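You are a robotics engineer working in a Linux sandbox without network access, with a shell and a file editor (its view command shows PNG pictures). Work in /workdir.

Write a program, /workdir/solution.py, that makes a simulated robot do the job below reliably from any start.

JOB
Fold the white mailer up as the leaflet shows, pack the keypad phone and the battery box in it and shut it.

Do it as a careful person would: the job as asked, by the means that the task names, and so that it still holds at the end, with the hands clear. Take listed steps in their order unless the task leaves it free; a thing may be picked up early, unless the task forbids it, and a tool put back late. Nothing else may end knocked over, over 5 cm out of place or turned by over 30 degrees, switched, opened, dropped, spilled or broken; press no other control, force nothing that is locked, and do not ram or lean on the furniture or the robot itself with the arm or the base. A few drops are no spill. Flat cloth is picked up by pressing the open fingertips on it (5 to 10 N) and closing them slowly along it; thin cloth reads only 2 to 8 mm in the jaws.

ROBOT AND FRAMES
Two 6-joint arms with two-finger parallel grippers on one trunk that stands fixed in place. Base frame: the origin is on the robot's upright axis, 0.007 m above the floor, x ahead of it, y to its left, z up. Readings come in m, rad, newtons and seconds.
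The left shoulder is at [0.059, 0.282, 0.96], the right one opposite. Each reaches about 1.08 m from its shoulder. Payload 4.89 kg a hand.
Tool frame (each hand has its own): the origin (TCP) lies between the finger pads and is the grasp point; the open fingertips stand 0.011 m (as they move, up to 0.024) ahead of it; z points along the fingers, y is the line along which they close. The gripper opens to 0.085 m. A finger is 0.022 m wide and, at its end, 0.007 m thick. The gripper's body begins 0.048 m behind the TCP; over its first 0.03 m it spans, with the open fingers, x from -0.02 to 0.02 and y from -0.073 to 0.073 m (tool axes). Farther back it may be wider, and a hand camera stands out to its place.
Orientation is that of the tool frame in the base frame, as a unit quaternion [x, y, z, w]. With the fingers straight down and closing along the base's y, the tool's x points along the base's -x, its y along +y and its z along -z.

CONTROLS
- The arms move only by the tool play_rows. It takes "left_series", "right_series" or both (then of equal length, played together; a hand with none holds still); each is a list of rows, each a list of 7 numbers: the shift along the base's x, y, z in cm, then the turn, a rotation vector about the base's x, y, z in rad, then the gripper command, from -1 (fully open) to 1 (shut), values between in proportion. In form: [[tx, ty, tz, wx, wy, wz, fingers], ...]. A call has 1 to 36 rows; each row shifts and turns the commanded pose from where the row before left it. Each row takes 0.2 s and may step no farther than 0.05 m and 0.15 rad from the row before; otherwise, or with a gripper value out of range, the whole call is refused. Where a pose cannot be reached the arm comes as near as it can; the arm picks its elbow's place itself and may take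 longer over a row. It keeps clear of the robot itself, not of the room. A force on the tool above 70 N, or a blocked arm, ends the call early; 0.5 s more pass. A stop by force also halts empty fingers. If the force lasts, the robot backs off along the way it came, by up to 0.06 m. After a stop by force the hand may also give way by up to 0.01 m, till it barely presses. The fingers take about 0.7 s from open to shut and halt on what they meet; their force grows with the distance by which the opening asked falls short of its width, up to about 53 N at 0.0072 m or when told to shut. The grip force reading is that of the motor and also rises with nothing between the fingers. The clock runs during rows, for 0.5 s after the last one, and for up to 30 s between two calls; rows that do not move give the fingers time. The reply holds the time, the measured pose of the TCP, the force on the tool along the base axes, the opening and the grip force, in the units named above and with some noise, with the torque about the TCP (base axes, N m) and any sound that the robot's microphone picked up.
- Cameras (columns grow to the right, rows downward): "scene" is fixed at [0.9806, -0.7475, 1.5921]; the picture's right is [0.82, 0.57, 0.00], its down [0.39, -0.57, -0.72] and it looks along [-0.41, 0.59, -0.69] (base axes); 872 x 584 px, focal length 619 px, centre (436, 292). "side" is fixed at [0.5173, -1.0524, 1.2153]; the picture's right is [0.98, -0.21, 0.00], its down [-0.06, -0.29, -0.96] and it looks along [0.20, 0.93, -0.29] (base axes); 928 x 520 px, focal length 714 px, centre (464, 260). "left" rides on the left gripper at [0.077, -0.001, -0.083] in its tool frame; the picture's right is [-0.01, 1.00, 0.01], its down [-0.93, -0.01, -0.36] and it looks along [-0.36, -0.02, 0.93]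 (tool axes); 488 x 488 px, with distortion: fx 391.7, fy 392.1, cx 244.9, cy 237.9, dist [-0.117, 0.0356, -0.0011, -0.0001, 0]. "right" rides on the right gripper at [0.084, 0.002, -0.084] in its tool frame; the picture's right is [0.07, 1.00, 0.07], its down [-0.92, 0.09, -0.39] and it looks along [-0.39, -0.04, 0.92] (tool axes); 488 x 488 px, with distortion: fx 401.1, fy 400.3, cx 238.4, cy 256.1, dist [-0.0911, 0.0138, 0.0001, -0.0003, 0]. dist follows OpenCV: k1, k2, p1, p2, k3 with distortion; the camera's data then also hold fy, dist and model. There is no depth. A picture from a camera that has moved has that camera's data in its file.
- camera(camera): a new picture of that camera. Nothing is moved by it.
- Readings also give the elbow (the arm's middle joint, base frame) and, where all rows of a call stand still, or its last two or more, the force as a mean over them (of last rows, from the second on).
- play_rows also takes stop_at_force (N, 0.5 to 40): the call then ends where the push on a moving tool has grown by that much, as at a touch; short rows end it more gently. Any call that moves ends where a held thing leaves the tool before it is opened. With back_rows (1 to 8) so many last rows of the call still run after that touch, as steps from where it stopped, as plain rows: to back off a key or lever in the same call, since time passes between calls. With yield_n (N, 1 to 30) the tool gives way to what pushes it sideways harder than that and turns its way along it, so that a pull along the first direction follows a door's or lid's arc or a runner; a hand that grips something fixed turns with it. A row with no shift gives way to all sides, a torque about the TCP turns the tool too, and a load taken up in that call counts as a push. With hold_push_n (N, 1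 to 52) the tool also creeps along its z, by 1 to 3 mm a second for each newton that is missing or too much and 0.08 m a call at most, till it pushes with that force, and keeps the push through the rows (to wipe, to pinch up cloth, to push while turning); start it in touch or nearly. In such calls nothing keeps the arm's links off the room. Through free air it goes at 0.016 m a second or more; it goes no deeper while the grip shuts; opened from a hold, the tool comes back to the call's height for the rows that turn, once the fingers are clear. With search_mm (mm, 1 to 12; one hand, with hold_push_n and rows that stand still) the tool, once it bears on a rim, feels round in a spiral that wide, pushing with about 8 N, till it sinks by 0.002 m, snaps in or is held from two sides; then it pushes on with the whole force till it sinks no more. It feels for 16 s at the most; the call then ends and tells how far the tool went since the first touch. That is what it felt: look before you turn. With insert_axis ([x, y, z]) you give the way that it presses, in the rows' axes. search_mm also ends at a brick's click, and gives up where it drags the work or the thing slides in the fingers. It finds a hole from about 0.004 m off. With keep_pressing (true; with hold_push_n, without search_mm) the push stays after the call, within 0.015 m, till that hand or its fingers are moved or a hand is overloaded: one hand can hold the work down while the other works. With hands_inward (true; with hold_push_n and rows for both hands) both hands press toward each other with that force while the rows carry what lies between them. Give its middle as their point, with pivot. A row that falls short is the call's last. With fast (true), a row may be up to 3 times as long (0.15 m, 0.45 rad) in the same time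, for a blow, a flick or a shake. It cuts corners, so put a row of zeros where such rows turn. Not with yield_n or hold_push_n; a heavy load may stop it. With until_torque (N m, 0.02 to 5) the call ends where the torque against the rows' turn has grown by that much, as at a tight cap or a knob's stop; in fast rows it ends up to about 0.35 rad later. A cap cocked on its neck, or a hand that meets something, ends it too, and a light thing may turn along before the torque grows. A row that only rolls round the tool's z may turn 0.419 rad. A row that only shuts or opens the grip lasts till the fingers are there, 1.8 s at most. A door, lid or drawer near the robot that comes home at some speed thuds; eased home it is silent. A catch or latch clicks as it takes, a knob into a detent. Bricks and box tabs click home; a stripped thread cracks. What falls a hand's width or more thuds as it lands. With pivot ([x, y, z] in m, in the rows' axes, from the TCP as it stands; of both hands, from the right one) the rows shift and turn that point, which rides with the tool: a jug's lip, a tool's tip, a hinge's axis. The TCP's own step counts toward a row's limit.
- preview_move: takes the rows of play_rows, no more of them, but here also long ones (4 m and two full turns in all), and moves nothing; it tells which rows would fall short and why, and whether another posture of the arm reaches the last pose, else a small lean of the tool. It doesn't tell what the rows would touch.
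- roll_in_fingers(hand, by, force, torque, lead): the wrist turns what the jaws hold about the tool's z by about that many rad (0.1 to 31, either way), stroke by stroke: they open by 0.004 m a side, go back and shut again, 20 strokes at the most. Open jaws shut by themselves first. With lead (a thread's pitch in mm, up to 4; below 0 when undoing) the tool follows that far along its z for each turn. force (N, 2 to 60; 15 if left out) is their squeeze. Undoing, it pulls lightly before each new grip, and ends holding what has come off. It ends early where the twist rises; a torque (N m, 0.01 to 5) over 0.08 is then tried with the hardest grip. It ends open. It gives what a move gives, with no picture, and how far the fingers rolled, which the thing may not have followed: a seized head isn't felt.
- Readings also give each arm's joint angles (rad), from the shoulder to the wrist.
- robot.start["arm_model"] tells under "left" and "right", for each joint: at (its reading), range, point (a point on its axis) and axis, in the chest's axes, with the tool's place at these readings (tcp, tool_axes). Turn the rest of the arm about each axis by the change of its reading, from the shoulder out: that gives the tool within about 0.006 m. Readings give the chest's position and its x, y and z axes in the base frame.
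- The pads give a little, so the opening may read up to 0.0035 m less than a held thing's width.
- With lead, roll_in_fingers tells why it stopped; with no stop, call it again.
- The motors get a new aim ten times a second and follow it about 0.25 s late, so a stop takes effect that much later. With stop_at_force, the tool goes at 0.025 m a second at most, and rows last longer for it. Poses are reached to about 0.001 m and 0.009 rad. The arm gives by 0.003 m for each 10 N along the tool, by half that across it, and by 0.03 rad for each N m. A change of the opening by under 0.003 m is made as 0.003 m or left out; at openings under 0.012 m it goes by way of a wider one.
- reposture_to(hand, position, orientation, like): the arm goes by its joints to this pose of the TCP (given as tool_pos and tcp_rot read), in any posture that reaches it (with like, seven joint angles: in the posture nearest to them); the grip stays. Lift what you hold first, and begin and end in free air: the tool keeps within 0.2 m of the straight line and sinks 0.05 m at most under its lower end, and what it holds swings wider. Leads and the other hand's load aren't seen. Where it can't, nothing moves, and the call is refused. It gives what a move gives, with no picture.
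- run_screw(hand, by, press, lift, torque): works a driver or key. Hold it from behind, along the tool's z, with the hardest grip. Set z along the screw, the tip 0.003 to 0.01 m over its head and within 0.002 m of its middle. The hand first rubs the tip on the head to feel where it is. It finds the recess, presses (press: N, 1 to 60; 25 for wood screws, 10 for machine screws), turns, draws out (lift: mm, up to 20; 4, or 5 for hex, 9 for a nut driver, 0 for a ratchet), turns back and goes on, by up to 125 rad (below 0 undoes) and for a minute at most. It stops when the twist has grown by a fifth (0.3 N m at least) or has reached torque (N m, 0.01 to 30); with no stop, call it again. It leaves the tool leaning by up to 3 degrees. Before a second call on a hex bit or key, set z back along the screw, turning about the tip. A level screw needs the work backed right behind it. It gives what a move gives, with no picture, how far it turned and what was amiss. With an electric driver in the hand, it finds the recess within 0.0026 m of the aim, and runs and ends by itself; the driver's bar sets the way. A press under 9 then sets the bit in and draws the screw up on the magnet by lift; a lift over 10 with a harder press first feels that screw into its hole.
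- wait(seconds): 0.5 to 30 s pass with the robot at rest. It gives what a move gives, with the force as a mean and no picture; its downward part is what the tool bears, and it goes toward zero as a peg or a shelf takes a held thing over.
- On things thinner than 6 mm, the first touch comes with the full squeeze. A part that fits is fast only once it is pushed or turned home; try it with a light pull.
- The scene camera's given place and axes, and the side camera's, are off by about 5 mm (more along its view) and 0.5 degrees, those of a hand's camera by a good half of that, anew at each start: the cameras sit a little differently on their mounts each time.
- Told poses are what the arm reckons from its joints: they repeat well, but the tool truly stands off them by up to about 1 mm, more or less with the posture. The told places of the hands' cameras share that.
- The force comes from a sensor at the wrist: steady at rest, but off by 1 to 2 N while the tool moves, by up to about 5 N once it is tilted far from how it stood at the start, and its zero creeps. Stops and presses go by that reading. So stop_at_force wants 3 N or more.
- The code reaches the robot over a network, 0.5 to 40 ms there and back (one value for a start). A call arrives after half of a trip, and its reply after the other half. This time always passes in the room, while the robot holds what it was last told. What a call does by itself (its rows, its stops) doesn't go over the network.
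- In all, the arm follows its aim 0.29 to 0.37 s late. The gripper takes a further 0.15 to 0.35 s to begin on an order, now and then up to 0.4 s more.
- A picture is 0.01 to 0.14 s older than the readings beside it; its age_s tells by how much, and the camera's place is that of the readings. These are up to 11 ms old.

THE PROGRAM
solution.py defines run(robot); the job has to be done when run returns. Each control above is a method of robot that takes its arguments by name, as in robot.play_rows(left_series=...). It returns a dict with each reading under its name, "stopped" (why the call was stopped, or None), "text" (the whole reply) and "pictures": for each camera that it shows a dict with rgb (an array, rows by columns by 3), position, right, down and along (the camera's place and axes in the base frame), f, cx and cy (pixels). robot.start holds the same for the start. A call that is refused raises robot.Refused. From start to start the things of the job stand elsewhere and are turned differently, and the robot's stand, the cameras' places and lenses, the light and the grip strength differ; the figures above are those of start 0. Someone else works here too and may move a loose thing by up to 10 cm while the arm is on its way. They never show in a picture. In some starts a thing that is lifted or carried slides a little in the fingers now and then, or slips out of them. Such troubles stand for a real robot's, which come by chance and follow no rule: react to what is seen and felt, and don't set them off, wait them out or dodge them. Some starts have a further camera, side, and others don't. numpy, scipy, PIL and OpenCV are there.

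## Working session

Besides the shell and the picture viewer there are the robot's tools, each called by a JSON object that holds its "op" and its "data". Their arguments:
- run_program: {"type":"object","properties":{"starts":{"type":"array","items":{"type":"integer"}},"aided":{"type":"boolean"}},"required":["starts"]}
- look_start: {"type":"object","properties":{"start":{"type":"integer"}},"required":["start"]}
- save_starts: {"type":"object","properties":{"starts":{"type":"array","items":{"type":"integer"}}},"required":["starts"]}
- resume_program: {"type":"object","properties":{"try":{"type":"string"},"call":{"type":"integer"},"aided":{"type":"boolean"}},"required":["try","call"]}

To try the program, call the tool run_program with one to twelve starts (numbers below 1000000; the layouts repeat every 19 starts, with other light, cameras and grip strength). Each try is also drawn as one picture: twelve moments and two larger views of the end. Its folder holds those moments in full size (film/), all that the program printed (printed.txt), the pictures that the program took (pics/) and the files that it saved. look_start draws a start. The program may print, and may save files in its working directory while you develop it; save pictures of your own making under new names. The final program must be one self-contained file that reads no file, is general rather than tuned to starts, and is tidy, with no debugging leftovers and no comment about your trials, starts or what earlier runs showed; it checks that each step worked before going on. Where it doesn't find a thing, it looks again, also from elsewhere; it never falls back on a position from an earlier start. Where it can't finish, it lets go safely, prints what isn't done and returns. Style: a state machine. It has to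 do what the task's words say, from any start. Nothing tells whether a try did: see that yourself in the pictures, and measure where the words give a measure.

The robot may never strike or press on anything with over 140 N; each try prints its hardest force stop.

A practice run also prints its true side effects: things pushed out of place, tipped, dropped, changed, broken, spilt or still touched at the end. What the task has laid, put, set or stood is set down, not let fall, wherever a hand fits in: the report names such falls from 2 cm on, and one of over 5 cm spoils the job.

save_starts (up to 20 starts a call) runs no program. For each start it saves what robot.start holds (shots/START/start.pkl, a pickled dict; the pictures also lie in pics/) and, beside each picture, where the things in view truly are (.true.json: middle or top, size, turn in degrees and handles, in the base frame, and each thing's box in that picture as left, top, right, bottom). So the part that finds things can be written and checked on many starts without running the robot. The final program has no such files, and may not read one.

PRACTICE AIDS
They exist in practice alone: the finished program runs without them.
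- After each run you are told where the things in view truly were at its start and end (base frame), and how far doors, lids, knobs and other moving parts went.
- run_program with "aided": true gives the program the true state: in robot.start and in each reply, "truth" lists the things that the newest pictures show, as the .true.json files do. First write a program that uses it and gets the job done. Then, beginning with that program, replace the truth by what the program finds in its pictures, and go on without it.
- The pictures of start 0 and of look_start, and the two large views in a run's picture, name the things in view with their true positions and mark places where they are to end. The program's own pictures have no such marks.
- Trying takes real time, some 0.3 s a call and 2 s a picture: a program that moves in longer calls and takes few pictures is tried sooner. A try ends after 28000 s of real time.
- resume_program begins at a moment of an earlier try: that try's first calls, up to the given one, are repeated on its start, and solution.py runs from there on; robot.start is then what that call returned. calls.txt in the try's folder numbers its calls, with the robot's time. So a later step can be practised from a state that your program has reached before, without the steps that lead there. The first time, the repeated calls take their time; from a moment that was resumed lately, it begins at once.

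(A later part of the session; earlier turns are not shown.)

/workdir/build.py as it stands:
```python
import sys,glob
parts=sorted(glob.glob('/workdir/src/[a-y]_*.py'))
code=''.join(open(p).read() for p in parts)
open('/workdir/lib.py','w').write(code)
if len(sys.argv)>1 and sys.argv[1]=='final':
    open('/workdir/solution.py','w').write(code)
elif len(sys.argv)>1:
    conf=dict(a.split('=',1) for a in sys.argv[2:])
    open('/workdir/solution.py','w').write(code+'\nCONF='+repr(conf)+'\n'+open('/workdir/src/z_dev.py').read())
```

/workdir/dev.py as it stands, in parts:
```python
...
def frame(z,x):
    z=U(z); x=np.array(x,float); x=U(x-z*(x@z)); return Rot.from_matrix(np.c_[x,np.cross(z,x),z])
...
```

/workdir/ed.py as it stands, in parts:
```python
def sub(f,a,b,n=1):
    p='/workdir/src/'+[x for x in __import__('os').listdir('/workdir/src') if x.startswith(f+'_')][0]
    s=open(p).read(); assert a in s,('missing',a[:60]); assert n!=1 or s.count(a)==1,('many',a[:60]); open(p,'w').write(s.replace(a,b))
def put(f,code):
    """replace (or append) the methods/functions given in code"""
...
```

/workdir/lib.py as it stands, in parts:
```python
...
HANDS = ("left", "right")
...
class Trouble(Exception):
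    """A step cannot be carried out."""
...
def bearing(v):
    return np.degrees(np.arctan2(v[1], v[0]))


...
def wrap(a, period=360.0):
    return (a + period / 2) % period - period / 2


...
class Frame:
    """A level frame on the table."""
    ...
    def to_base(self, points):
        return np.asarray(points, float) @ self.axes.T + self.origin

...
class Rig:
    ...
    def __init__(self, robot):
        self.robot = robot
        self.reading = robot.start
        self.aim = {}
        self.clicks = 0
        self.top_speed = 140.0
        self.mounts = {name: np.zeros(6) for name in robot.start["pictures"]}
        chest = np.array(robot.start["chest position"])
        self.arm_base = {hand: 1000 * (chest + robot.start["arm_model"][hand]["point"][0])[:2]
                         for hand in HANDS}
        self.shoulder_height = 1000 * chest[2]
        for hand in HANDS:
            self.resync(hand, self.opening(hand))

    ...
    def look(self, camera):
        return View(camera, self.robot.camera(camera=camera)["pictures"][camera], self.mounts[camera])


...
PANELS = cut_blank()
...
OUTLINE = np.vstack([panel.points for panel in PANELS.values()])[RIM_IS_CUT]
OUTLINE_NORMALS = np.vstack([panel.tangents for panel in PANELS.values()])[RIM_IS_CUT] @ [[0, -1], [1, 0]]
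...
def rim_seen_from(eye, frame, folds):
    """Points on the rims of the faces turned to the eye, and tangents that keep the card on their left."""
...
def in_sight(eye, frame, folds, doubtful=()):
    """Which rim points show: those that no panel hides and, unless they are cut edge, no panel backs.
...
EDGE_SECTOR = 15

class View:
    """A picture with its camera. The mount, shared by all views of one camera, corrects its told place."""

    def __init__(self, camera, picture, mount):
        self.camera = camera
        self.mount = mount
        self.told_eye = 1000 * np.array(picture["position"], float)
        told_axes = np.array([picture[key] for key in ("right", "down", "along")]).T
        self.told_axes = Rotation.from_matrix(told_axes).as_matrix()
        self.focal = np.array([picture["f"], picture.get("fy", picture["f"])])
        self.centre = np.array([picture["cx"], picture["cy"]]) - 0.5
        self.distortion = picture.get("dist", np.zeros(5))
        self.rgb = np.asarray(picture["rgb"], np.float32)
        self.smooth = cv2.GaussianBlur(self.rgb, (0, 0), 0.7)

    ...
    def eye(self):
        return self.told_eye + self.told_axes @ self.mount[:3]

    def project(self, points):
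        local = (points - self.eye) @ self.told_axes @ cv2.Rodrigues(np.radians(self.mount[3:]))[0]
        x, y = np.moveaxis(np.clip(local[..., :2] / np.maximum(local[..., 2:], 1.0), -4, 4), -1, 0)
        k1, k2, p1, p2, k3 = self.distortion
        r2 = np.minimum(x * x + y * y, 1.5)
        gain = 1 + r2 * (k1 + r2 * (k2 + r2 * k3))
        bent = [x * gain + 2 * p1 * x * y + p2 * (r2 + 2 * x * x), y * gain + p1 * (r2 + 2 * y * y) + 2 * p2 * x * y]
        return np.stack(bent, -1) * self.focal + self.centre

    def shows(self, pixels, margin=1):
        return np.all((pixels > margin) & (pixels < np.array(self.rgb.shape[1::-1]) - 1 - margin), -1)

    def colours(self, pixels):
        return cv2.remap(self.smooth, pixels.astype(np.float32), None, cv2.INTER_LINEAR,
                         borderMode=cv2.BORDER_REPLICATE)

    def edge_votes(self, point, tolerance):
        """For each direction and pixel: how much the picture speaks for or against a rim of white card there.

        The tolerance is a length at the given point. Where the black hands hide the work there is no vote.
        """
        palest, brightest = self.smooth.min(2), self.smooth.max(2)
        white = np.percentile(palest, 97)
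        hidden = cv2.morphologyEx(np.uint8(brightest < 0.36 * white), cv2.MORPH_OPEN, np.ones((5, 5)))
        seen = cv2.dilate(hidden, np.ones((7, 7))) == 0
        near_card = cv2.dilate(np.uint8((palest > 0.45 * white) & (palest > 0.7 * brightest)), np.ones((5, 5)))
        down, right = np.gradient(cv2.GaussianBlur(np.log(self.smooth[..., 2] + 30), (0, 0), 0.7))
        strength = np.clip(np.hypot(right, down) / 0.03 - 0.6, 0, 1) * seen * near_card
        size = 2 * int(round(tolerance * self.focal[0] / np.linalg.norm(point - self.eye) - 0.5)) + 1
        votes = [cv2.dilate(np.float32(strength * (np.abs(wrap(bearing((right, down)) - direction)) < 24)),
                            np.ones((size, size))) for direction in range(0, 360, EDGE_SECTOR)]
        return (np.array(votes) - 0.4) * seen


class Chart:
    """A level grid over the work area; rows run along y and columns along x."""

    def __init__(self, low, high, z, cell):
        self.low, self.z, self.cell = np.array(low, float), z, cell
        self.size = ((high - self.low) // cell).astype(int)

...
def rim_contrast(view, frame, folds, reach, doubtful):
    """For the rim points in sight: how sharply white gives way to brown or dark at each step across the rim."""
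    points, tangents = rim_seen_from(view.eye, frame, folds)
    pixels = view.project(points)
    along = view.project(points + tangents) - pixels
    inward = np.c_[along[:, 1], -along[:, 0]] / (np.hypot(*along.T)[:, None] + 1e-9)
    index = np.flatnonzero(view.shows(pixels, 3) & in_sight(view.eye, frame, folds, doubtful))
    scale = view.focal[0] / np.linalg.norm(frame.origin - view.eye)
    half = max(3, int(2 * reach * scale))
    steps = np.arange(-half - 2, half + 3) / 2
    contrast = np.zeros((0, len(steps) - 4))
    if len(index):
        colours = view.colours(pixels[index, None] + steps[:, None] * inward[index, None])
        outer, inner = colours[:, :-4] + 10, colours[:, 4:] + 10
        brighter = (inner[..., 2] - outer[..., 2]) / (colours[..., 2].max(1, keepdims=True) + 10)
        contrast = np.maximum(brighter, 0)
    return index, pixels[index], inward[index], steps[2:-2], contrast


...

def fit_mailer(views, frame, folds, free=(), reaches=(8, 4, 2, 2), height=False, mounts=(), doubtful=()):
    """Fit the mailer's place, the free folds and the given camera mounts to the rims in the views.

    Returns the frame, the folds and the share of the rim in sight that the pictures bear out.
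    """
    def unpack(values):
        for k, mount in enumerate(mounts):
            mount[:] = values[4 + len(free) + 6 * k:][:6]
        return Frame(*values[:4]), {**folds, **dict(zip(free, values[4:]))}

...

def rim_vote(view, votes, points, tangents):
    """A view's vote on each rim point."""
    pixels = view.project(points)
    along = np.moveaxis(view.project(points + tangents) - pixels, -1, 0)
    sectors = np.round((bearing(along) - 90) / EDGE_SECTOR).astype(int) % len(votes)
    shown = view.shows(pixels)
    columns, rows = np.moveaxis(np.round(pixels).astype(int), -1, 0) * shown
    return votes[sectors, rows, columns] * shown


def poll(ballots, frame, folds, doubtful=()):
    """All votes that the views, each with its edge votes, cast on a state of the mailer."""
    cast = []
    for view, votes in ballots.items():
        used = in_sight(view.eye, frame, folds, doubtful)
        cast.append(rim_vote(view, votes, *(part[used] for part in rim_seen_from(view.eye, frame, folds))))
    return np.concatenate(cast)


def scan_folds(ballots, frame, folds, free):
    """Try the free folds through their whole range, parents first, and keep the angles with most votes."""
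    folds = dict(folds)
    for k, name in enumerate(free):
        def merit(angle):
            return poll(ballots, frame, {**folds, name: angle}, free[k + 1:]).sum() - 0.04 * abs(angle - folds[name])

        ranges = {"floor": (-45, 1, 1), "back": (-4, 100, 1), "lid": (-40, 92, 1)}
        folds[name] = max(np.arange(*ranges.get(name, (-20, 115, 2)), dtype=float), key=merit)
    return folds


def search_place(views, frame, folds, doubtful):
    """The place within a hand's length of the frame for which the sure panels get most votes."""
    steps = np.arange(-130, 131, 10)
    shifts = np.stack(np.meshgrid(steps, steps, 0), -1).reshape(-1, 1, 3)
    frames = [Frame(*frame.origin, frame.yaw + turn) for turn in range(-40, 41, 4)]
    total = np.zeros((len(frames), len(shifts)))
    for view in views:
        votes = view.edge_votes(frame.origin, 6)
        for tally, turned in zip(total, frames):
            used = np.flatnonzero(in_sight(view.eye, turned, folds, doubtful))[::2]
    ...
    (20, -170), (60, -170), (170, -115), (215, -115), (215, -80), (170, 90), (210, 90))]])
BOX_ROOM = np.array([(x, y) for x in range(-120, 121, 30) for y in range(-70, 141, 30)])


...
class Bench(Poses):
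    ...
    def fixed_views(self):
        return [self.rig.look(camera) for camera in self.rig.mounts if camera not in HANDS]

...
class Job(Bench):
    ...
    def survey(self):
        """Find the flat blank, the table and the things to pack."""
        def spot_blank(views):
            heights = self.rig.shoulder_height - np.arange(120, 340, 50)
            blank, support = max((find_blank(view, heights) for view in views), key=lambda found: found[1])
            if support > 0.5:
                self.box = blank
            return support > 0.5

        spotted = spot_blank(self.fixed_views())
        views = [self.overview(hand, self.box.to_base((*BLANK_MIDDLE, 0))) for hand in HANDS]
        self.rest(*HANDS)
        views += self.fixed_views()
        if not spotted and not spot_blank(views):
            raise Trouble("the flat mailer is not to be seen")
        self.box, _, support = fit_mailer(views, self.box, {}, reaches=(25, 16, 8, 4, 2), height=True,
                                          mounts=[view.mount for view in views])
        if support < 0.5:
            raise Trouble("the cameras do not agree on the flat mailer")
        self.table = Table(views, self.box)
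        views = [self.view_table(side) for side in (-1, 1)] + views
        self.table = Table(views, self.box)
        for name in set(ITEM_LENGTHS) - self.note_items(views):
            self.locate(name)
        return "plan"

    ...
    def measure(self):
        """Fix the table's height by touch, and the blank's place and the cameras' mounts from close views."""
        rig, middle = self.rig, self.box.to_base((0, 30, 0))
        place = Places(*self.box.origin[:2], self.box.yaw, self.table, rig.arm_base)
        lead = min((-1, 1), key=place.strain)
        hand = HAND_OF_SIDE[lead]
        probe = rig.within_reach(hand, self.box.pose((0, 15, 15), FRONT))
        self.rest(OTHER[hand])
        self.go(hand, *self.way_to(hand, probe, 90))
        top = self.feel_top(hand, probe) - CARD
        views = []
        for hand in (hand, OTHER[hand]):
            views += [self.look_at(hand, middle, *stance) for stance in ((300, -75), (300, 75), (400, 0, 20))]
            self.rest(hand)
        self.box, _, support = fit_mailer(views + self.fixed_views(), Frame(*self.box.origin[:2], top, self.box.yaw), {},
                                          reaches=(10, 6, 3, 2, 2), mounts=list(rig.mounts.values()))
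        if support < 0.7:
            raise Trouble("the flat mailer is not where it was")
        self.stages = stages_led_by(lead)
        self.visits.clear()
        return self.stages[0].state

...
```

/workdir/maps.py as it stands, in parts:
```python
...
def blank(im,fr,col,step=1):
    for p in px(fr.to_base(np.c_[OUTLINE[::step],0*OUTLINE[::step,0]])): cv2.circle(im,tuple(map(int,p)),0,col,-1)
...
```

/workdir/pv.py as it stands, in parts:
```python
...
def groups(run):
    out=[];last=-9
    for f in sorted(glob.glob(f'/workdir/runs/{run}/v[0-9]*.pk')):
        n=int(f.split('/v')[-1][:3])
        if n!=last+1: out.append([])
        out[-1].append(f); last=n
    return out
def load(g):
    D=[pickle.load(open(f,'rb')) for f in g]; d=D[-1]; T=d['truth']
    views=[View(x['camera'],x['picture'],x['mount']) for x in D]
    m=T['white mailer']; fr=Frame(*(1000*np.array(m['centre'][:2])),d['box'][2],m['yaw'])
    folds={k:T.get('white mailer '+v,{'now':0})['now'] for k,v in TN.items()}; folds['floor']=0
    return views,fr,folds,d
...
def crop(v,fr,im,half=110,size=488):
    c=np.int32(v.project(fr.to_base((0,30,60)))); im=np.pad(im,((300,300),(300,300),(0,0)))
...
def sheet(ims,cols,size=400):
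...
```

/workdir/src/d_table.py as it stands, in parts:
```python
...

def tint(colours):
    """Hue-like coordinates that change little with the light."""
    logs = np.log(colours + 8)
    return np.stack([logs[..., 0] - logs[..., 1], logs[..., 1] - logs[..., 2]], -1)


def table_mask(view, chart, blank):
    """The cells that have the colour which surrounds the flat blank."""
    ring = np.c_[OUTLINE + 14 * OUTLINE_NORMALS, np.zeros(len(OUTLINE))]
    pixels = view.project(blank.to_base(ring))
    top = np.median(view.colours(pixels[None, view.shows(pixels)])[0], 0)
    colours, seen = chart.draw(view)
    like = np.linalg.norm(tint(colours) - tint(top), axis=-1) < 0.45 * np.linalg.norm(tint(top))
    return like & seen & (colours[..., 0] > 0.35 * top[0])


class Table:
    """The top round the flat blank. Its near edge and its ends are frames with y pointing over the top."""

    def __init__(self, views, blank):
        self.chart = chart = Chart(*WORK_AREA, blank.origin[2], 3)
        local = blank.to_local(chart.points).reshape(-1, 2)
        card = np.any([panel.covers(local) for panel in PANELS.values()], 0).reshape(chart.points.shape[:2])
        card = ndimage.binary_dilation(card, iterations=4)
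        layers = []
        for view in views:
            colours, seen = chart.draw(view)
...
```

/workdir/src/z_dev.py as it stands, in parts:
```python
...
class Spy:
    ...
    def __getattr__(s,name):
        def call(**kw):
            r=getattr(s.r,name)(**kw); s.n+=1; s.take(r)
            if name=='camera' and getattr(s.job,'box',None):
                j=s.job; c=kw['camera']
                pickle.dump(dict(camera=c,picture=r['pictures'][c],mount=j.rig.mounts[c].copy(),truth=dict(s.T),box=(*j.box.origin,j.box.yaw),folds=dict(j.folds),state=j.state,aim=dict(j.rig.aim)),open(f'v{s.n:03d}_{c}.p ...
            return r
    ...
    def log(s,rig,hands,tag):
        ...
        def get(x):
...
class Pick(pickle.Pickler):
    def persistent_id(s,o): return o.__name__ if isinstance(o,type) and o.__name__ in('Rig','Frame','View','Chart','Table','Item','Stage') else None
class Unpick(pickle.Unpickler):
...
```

View /workdir/v/o.png

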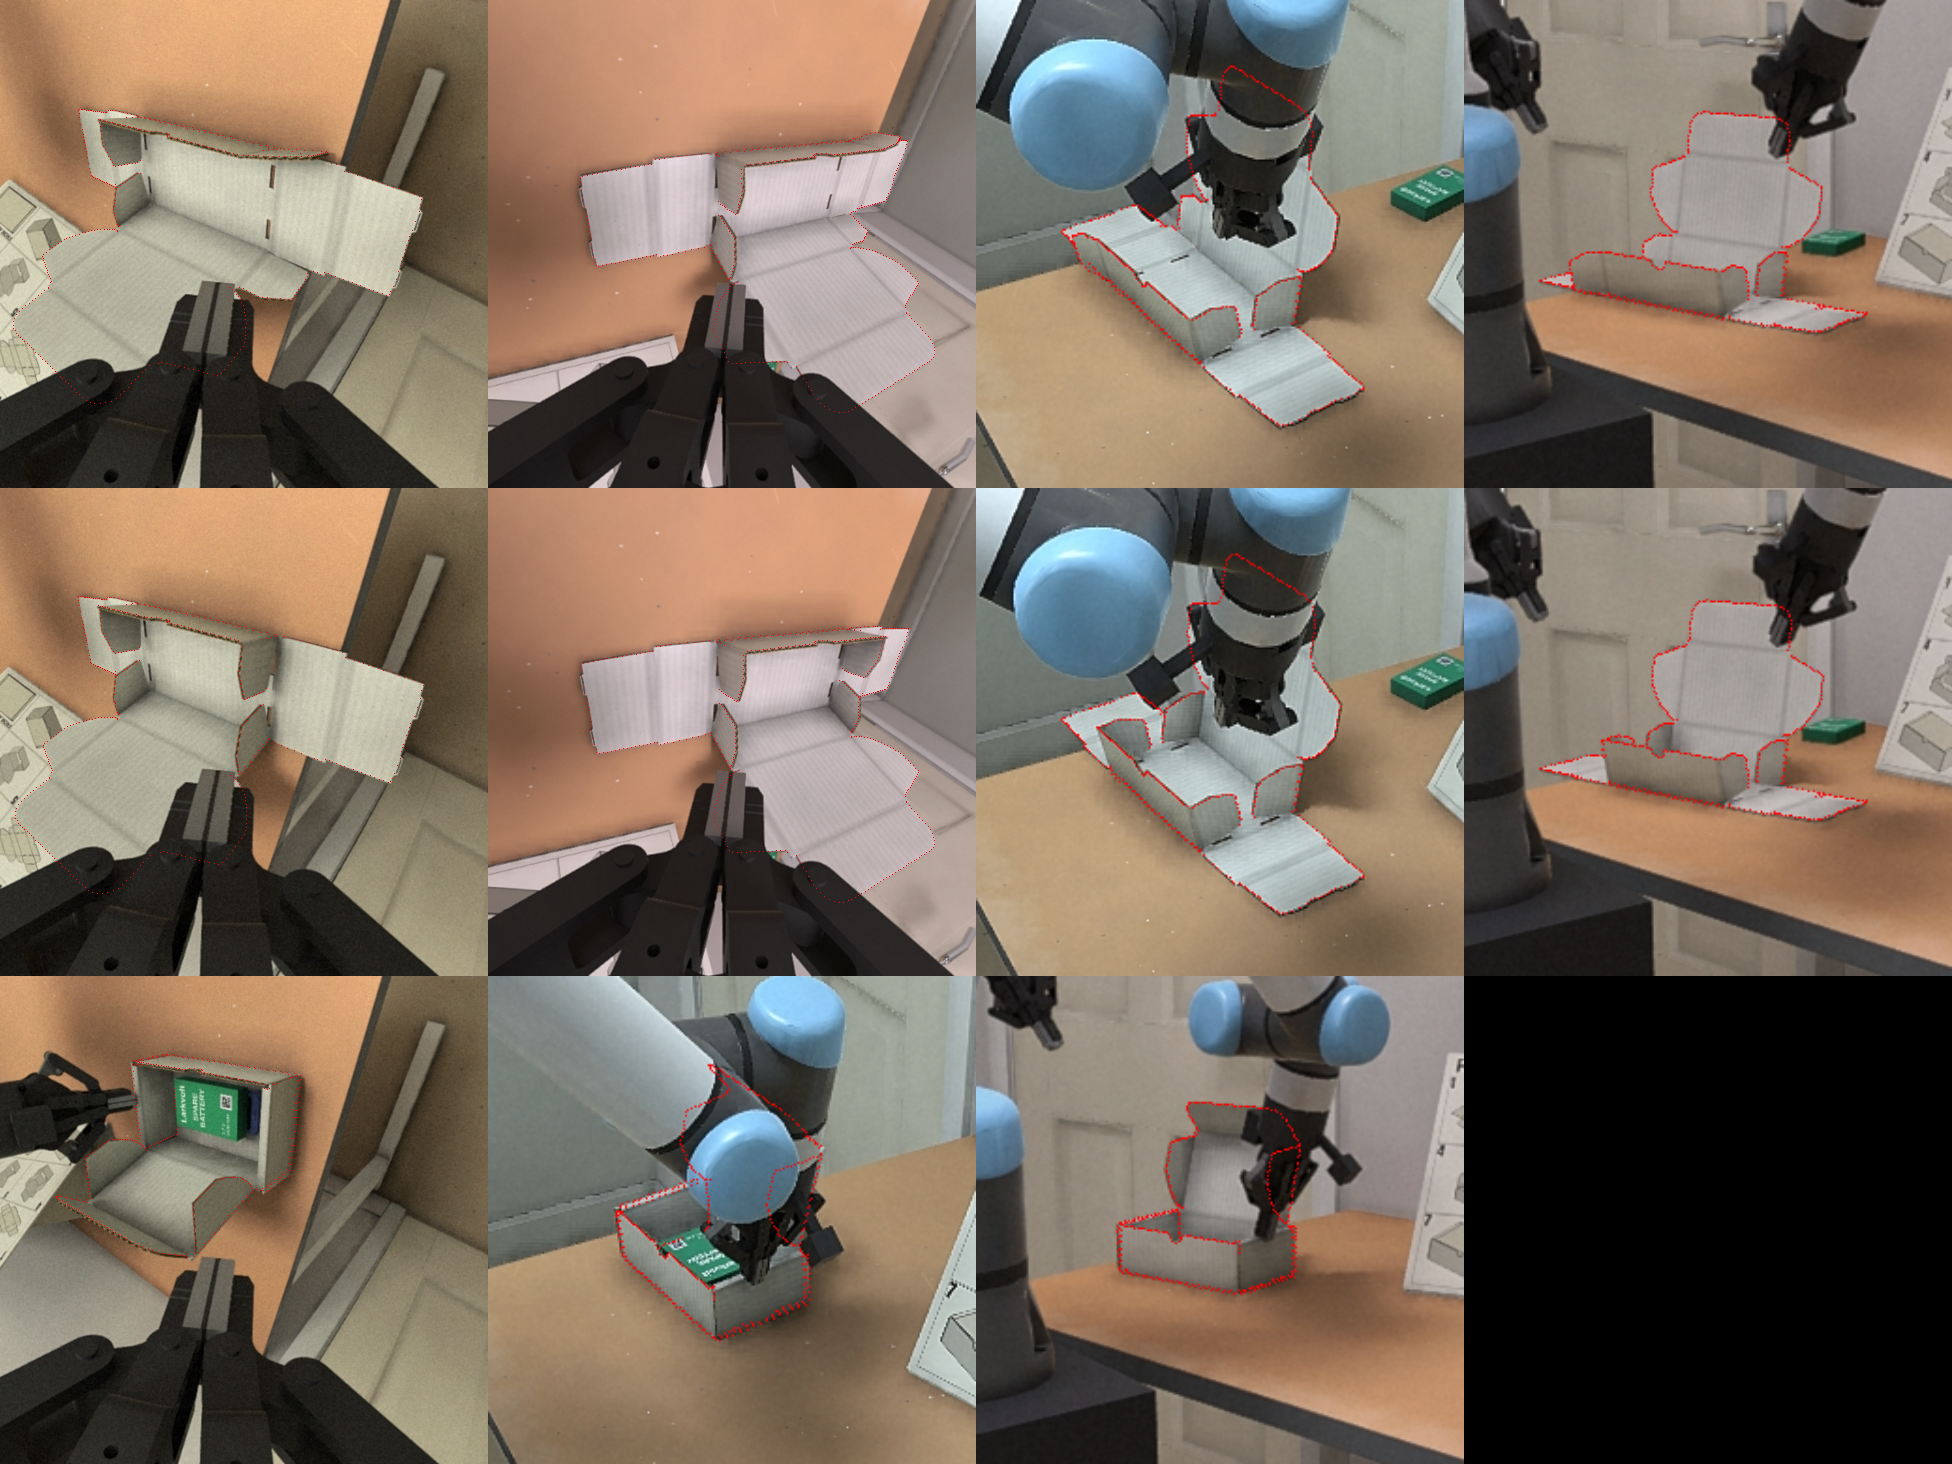

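```bash
cd /workdir && cat >> pv.py <<'E'
def voted(v,fr,folds,half=130,size=488):
    votes=v.edge_votes(fr.origin,1.5); P,Tn=rim_seen_from(v.eye,fr,folds); u=in_sight(v.eye,fr,folds); c=rim_vote(v,votes,P[u],Tn[u]); px=v.project(P[u])
    im=np.uint8(v.rgb).copy(); im[np.all(votes==0,0)]=(60,0,90)
    if v.camera not in HANDS:
        c0=np.int32(v.project(fr.to_base((0,30,60)))); im=crop(v,fr,im,half,size); px=(px-c0+half+.5)*size/2/half-.5
    for p,x in zip(px,c): cv2.circle(im,tuple(int(q) for q in np.round(p)),1,(0,255,0) if x>0 else (255,0,0) if x<0 else (0,160,255),-1)
    return im
def group_at(run,n): return [g for g in groups(run) if any(f'/v{int(n):03d}' in f for f in g)][0]
E
cat > t_see.py <<'E'
from pv import *
ims=[]
for a in sys.argv[1:]:
    views,tf,folds,d=load(group_at(*a.split(':'))); print(a,d['state'],[v.camera for v in views])
    ims+=[voted(v,tf,folds) for v in views if v.camera!='side']
    ims+=[ims[0]*0]*(-len(ims)%3)
sheet(ims,3,440)
E
python3 t_see.py 052_start3:195 052_start3:362 052_start16:106
```

```text
052_start3:195 fold_ears ['left', 'right', 'scene', 'side']
052_start3:362 fold_flap ['left', 'scene', 'side']
052_start16:106 recover ['left', 'right', 'scene', 'side']
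```

View /workdir/v/o.png

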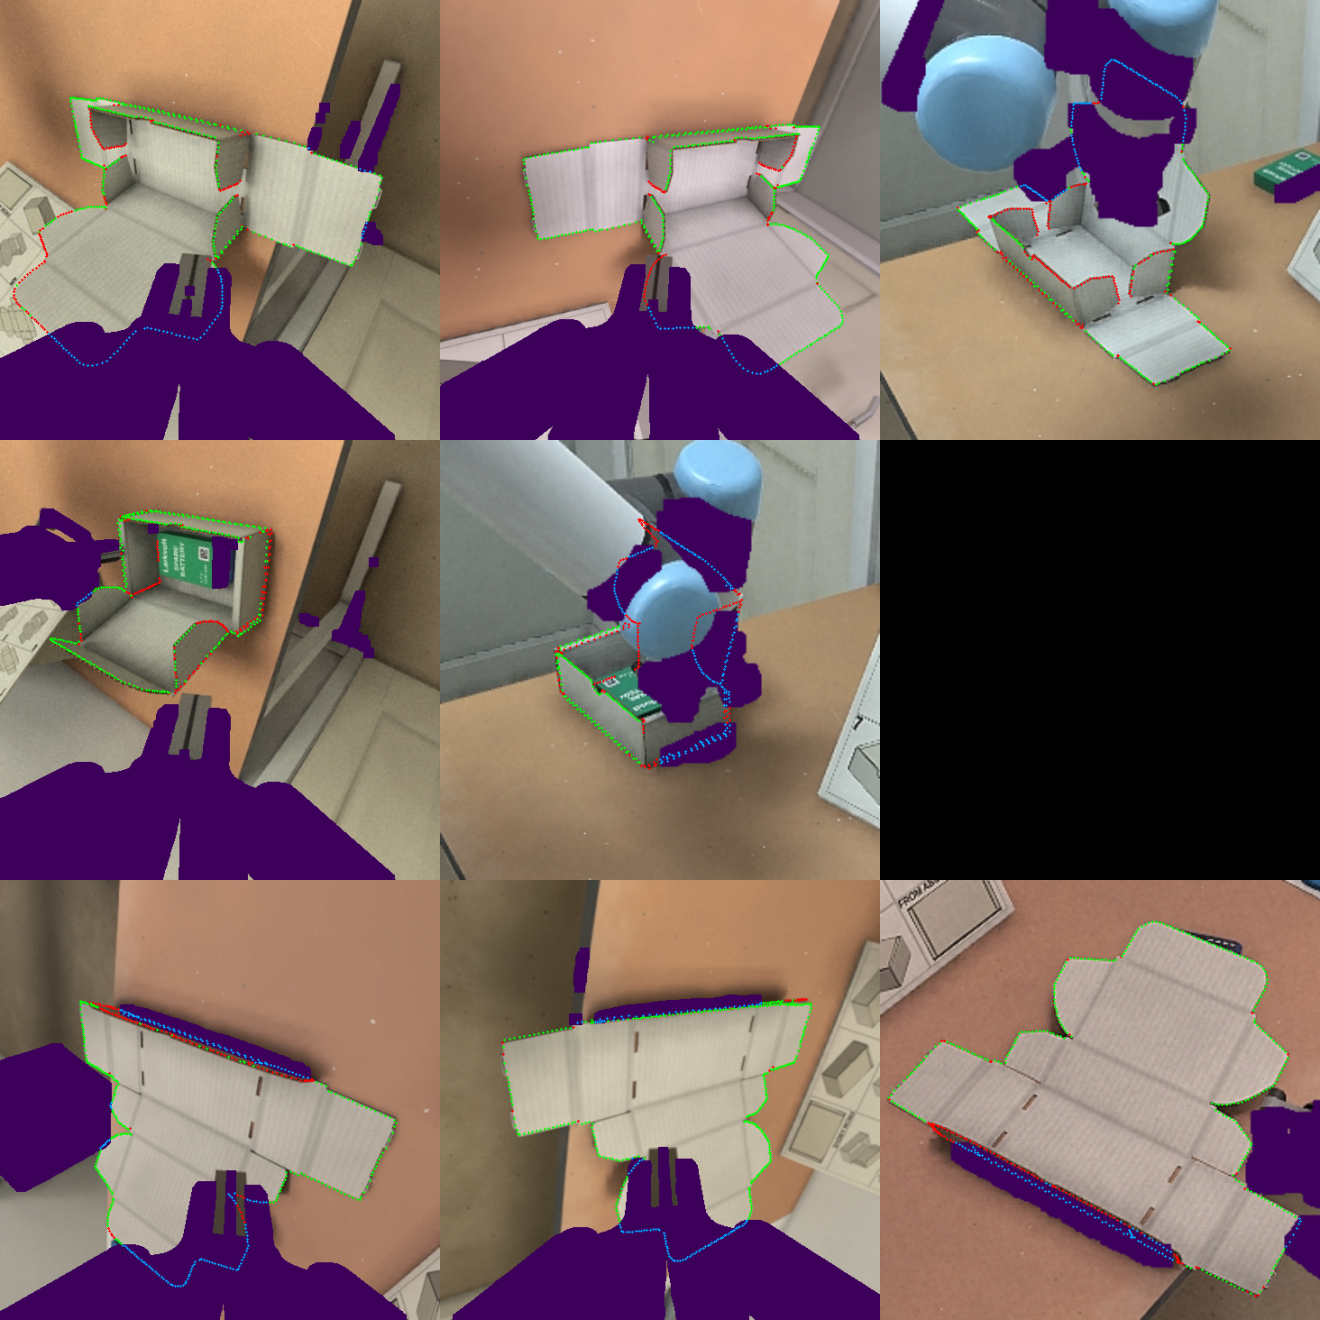

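```bash
cd /workdir
for r in runs/04[5-9]* runs/05*; do echo -n "$(basename $r):$(ls $r/v*.pk 2>/dev/null | wc -l) "; done; echo; df -h /workdir | tail -1; grep -h "^> obs\|^==" runs/052_start3/log.txt | awk '/^==/{s=$2;next}{print s,$0}' | cut -c1-130; cat ed.py
```

```text
045_start6:4 046_start16:8 046_start3:8 046_start4:8 046_start5:8 047_start0:34 047_start14:34 047_start3:83 047_start4:56 047_start5:105 048_start3:2 049_start3:0 050_start4:15 051_start16:41 051_start3:126 051_start4:78 052_start1:100 052_start16:56 052_start3:118 052_start4:109 
/dev/vda        252G  4.6G   77G   6% /
slide_blank > obs sup 0.80 0.8s err [ 2.2 -1. ] -0.5
slide_blank > obs sup 0.83 0.9s err [-0.1 -3.4] -0.2
slide_blank > obs sup 0.87 0.9s err [ 0.2 -3.5] -0.2
slide_blank > obs sup 0.84 0.9s err [-2.1  0.8] 0.2
drag_blank > obs sup 0.90 0.9s err [-2.4 -0.5] 0.3
lift_front > obs sup 0.92 0.9s err [-0.6  0.2] 0.4
lift_front > obs sup 0.90 1.5s err [-0.8  0.9] 0.4 F=32/32
raise_back > obs sup 0.87 1.7s err [-0.9  0.6] 0.3 F=31/33 B=26/27
fold_front > obs sup 0.69 3.5s err [-0.9  0.8] -0.1 F=84/85
fold_back > obs sup 0.67 5.3s err [-0.7  0.7] -0.0 F=84/85 B=84/83
fold_ears > obs sup 0.64 7.4s err [-0.7  0.1] -0.0 F=80/81 B=79/78 rfe=-1/94!! rbe=93/93
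fold_ears > obs sup 0.67 7.6s err [-0.8  0.5] -0.0 F=80/80 B=78/77 lfe=-0/93!! lbe=93/93
roll_side > obs sup 0.65 6.2s err [-0.9  0.5] -0.2 L=-20/-20 lo=89/90
roll_side > obs sup 0.60 6.4s err [-1.3  1.3] 0.5 L=-16/-19 ro=90/90
pack > obs sup 0.53 3.1s err [-1.  1.] 0.3
pack > obs sup 0.62 5.5s err [-0.5  0.9] 0.0 L=-16/-19 phone
pack > obs sup 0.47 3.0s err [-0.2  0.8] -0.0 phone
pack > obs sup 0.60 5.4s err [-0.3  1.4] 0.2 L=-16/-19 phone battery box
recover > obs sup 0.63 6.5s err [-1.1  1.4] 0.3 rw=2/0 L=-12/-16 phone battery box
recover > obs sup 0.64 6.1s err [-0.8  1.5] 0.1 rw=3/0 L=-10/-15 phone battery box
fold_wing > obs sup 0.58 6.4s err [-1.4  1.2] 0.4 L=-9/-15 rw=94/95 phone battery box
fold_wing > obs sup 0.53 6.4s err [-0.7  0.9] -0.5 L=-9/-15 lw=94/93 phone battery box
fold_flap > obs sup 0.47 5.0s err [-0.6  1.1] 0.5 L=88/-18!! T=84/54!! phone battery box
tuck_flap > obs sup 0.59 6.5s err [-1.   0.5] -0.5 L=89/87 T=85/92 phone battery box
press_lid > obs sup 0.55 5.2s err [-0.6  0.5] -0.5 L=88/92 phone battery box
def sub(f,a,b,n=1):
    p='/workdir/src/'+[x for x in __import__('os').listdir('/workdir/src') if x.startswith(f+'_')][0]
    s=open(p).read(); assert a in s,('missing',a[:60]); assert n!=1 or s.count(a)==1,('many',a[:60]); open(p,'w').write(s.replace(a,b))
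def put(f,code):
    """replace (or append) the methods/functions given in code"""
    import re
    p='/workdir/src/'+[x for x in __import__('os').listdir('/workdir/src') if x.startswith(f+'_')][0]
    s=open(p).read(); code=code.strip('\n')+'\n'; ind=re.match(' *',code).group()
    for blk in re.split(r'\n+(?=%sdef )'%ind,code):
        blk=blk.rstrip('\n')+'\n'; name=re.match(r' *def (\w+)',blk).group(1)
        m=re.search(r'^%sdef %s\(.*\n(?:(?:%s .*)?\n)*'%(ind,name,ind),s,re.M)
        if m:
            old=m.group(); s=s[:m.start()]+blk+old[len(old.rstrip('\n'))+1:]+s[m.end():]
        else: s=s.rstrip('\n')+('\n\n' if ind else '\n\n\n')+blk
    open(p,'w').write(s)
```

```bash
cd /workdir && cp -r src src_v6 && cat > /tmp/e.py <<'E'
import sys; sys.path.insert(0,'/workdir')
from ed import *
sub('c','''class View:
    """A picture with its camera. The mount, shared by all views of one camera, corrects its told place."""

    def __init__(self, camera, picture, mount):
        self.camera = camera
        self.mount = mount
''','''def tint(colours):
    """Hue-like coordinates that change little with the light."""
    logs = np.log(colours + 8)
    return np.stack([logs[..., 0] - logs[..., 1], logs[..., 1] - logs[..., 2]], -1)


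class Camera:
    """What is learnt of a camera: how it sits off its told place, and the colours it gives to table and card."""

    def __init__(self):
        self.mount = np.zeros(6)
        self.top = self.card = None

    def is_bare(self, colours):
        """Which colours are those of the table's top."""
        apart = np.linalg.norm(tint(self.card) - tint(self.top))
        like = np.linalg.norm(tint(colours) - tint(self.top), axis=-1) < 0.42 * apart
        return like & (colours[..., 0] > 0.35 * self.top[0])


class View:
    """A picture with its camera."""

    def __init__(self, camera, picture):
        self.camera = camera
''')
sub('c','self.told_axes @ self.mount[:3]','self.told_axes @ self.camera.mount[:3]')
sub('c','np.radians(self.mount[3:])','np.radians(self.camera.mount[3:])')
put('c','''
    def edge_votes(self, point, tolerance):
        """For each direction and pixel: how much the picture speaks for or against a rim of the card there.

        The tolerance is a length at the given point. Card is the brighter side of a rim, unless more card lies behind
        it. Bare table speaks strongly against a rim, and where the black hands hide the work there is no vote.
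        """
        def grown(mask, size):
            return cv2.dilate(np.float32(mask), np.ones((size, size)))

        size = 2 * int(round(tolerance * self.scale(point) - 0.5)) + 1
        palest, brightest = (extreme(self.smooth / self.camera.card, 2) for extreme in (np.min, np.max))
        white = np.percentile(palest, 97)
        bare = self.camera.is_bare(self.smooth)
        seen = 1 - grown(1 - grown(bare | (brightest > 0.27 * white), 5), 11)
        down, right = np.gradient(cv2.GaussianBlur(np.log(self.smooth[..., 2] + 30), (0, 0), 0.7))
        strength = np.clip(np.hypot(right, down) / 0.025 - 0.6, 0, 1) * seen
        strength *= grown((palest > 0.35 * white) & (palest > 0.7 * brightest) & ~bare, 5)
        rising = np.array([strength * (np.abs(wrap(bearing((right, down)) - direction)) < 24)
                           for direction in range(0, 360, EDGE_SECTOR)])
        amid_table = 1 - grown(~bare, size + 2 * int(self.scale(point)) + 4)
        falling = 0.8 * np.roll(rising, len(rising) // 2, 0) * (1 - grown(amid_table, size + 12))
        return (np.array([grown(layer, size) for layer in np.maximum(rising, falling)]) - 0.3 - amid_table) * seen
''')
sub('c','''    def shows(self, pixels, margin=1):''','''    def scale(self, point):
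        """Pixels to the millimetre at a point."""
        return self.focal[0] / np.linalg.norm(point - self.eye)

    def shows(self, pixels, margin=1):''')
sub('c','''    def edge_votes(''','''    def learn_colours(self, blank):
        """Take the colours of table and card from either side of the flat blank's outline."""
        for key, offset in (("top", 14), ("card", -10)):
            pixels = self.project(blank.to_base(np.c_[OUTLINE + offset * OUTLINE_NORMALS, np.zeros(len(OUTLINE))]))
            setattr(self.camera, key, np.median(self.colours(pixels[None, self.shows(pixels)])[0], 0))

    def edge_votes(''')
sub('c','''    scale = view.focal[0] / np.linalg.norm(frame.origin - view.eye)
    half = max(3, int(2 * reach * scale))''','''    half = max(3, int(2 * reach * view.scale(frame.origin)))''')
put('c','''
def rim_vote(view, votes, points, tangents):
    """A view's vote on each rim point; the closer the view, the more it counts."""
    pixels = view.project(points)
    along = np.moveaxis(view.project(points + tangents) - pixels, -1, 0)
    sectors = np.round((bearing(along) - 90) / EDGE_SECTOR).astype(int) % len(votes)
    shown = view.shows(pixels)
    columns, rows = np.moveaxis(np.round(pixels).astype(int), -1, 0) * shown
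    weights = np.minimum(view.focal[0] / np.linalg.norm(points - view.eye, axis=-1), 1.2)
    return votes[sectors, rows, columns] * shown * weights

def scan_folds(ballots, frame, folds, free):
    """Try the free folds through their whole range, parents first, and keep the angles with most votes."""
    folds = dict(folds)
    for k, name in enumerate(free):
        def merit(angle):
            return poll(ballots, frame, {**folds, name: angle}, free[k + 1:]).sum() - 0.05 * abs(angle - folds[name])

        ranges = {"back": (-4, 100, 1.5), "lid": (-40, 93, 1.5)}
        folds[name] = max(np.arange(*ranges.get(name, (-20, 115, 2.0))), key=merit)
    return folds

def follow_mailer(views, frame, folds, free):
    """Find the mailer, where it was or nearby, and its free folds; also gives how well the pictures agree.

    If the floor is free, the blank may have tipped over onto its lid.
    """
    ballots = {view: view.edge_votes(frame.origin, 1.5) for view in views}
    free = [name for name in PANELS if name in free]
    scanned = [name for name in free if name != "floor"]

    def settle(place, angles):
        place = fit_mailer(views, place, angles, reaches=(10, 5, 2), doubtful=scanned)[0]
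        place, angles, _ = fit_mailer(views, place, scan_folds(ballots, place, angles, scanned), free, reaches=(4, 2, 2))
        votes = poll(ballots, place, angles)
        return place, angles, np.maximum(votes, 0).sum() / max(40, np.abs(votes).sum())

    found = [settle(frame, folds)]
    if found[0][2] < 0.8:
        tipped = [{**folds, "floor": -tilt, "back": tilt} for tilt in (13, 27) if "floor" in free]
        found += [settle(search_place(views, frame, guess, scanned), guess) for guess in ({**folds, "floor": 0}, *tipped)]
    return max(found, key=lambda result: result[2])
''')
s=open('/workdir/src/d_table.py').read(); a=s.index('def tint('); b=s.index('class Table:'); open('/workdir/src/d_table.py','w').write(s[:a]+s[b:])
sub('d','table_mask(view, chart, blank)','seen & view.camera.is_bare(colours)')
sub('a','self.mounts = {name: np.zeros(6) for name in robot.start["pictures"]}','self.cameras = {name: Camera() for name in robot.start["pictures"]}')
sub('a','''View(camera, self.robot.camera(camera=camera)["pictures"][camera], self.mounts[camera])''','''View(self.cameras[camera], self.robot.camera(camera=camera)["pictures"][camera])''')
sub('g','in self.rig.mounts if','in self.rig.cameras if')
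sub('h','''mounts=[view.mount for view in views])
        if support < 0.5:
            raise Trouble("the cameras do not agree on the flat mailer")
''','''cameras=self.rig.cameras.values())
        if support < 0.5:
            raise Trouble("the cameras do not agree on the flat mailer")
        for view in views:
            view.learn_colours(self.box)
''')
sub('h','mounts=list(rig.mounts.values())','cameras=rig.cameras.values()')
sub('c','height=False, mounts=(), doubtful=()','height=False, cameras=(), doubtful=()')
sub('c','the given camera mounts to','the given cameras\' mounts to')
sub('c','''    def unpack(values):
''','''    mounts = [camera.mount for camera in cameras]

    def unpack(values):
''')
sub('z','mount=j.rig.mounts[c].copy()','mount=j.rig.cameras[c].mount.copy(),colours=(j.rig.cameras[c].top,j.rig.cameras[c].card)')
sub('z',"'Item','Stage')","'Item','Stage','Camera')")
sub('e','BOX_ROOM = np.array([(x, y) for x in range(-120, 121, 30) for y in range(-70, 141, 30)])\n','')
E
python3 /tmp/e.py && python3 build.py && python3 - <<'E'
s=open('/workdir/pv.py').read()
s=s.replace("    views=[View(x['camera'],x['picture'],x['mount']) for x in D]\n","    views=[mkview(x,g[0]) for x in D]\n").replace("v.camera not in HANDS","v.name not in HANDS")
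s+='''
_C={}
def mkview(x,path=None):
    c=Camera(); c.mount=x['mount']; v=View(c,x['picture']); v.name=x['camera']
    if 'colours' in x: c.top,c.card=x['colours']
    elif path:
        st=path.split('/')[-2].split('_')[1]
        if (st,v.name) not in _C:
            for f in sorted(glob.glob(f'/workdir/runs/*_{st}/v0[01]*_{v.name}.pk')):
                y=pickle.load(open(f,'rb'))
                if y['state']=='survey' and 'white mailer' in y['truth']:
                    m=y['truth']['white mailer']; w=mkview(y); w.learn_colours(Frame(*(1000*np.array(m['centre'][:2])),1000*m['foot_top_z'][0],m['yaw'])); _C[st,v.name]=w.camera.top,w.camera.card; break
        c.top,c.card=_C[st,v.name]
    return v
'''
open('/workdir/pv.py','w').write(s)
E
sed -i 's/v\.camera/v.name/g' t_see.py; python3 t_see.py 052_start3:195 052_start3:362 052_start16:106
```

```text
052_start3:195 fold_ears ['left', 'right', 'scene', 'side']
052_start3:362 fold_flap ['left', 'scene', 'side']
052_start16:106 recover ['left', 'right', 'scene', 'side']
```

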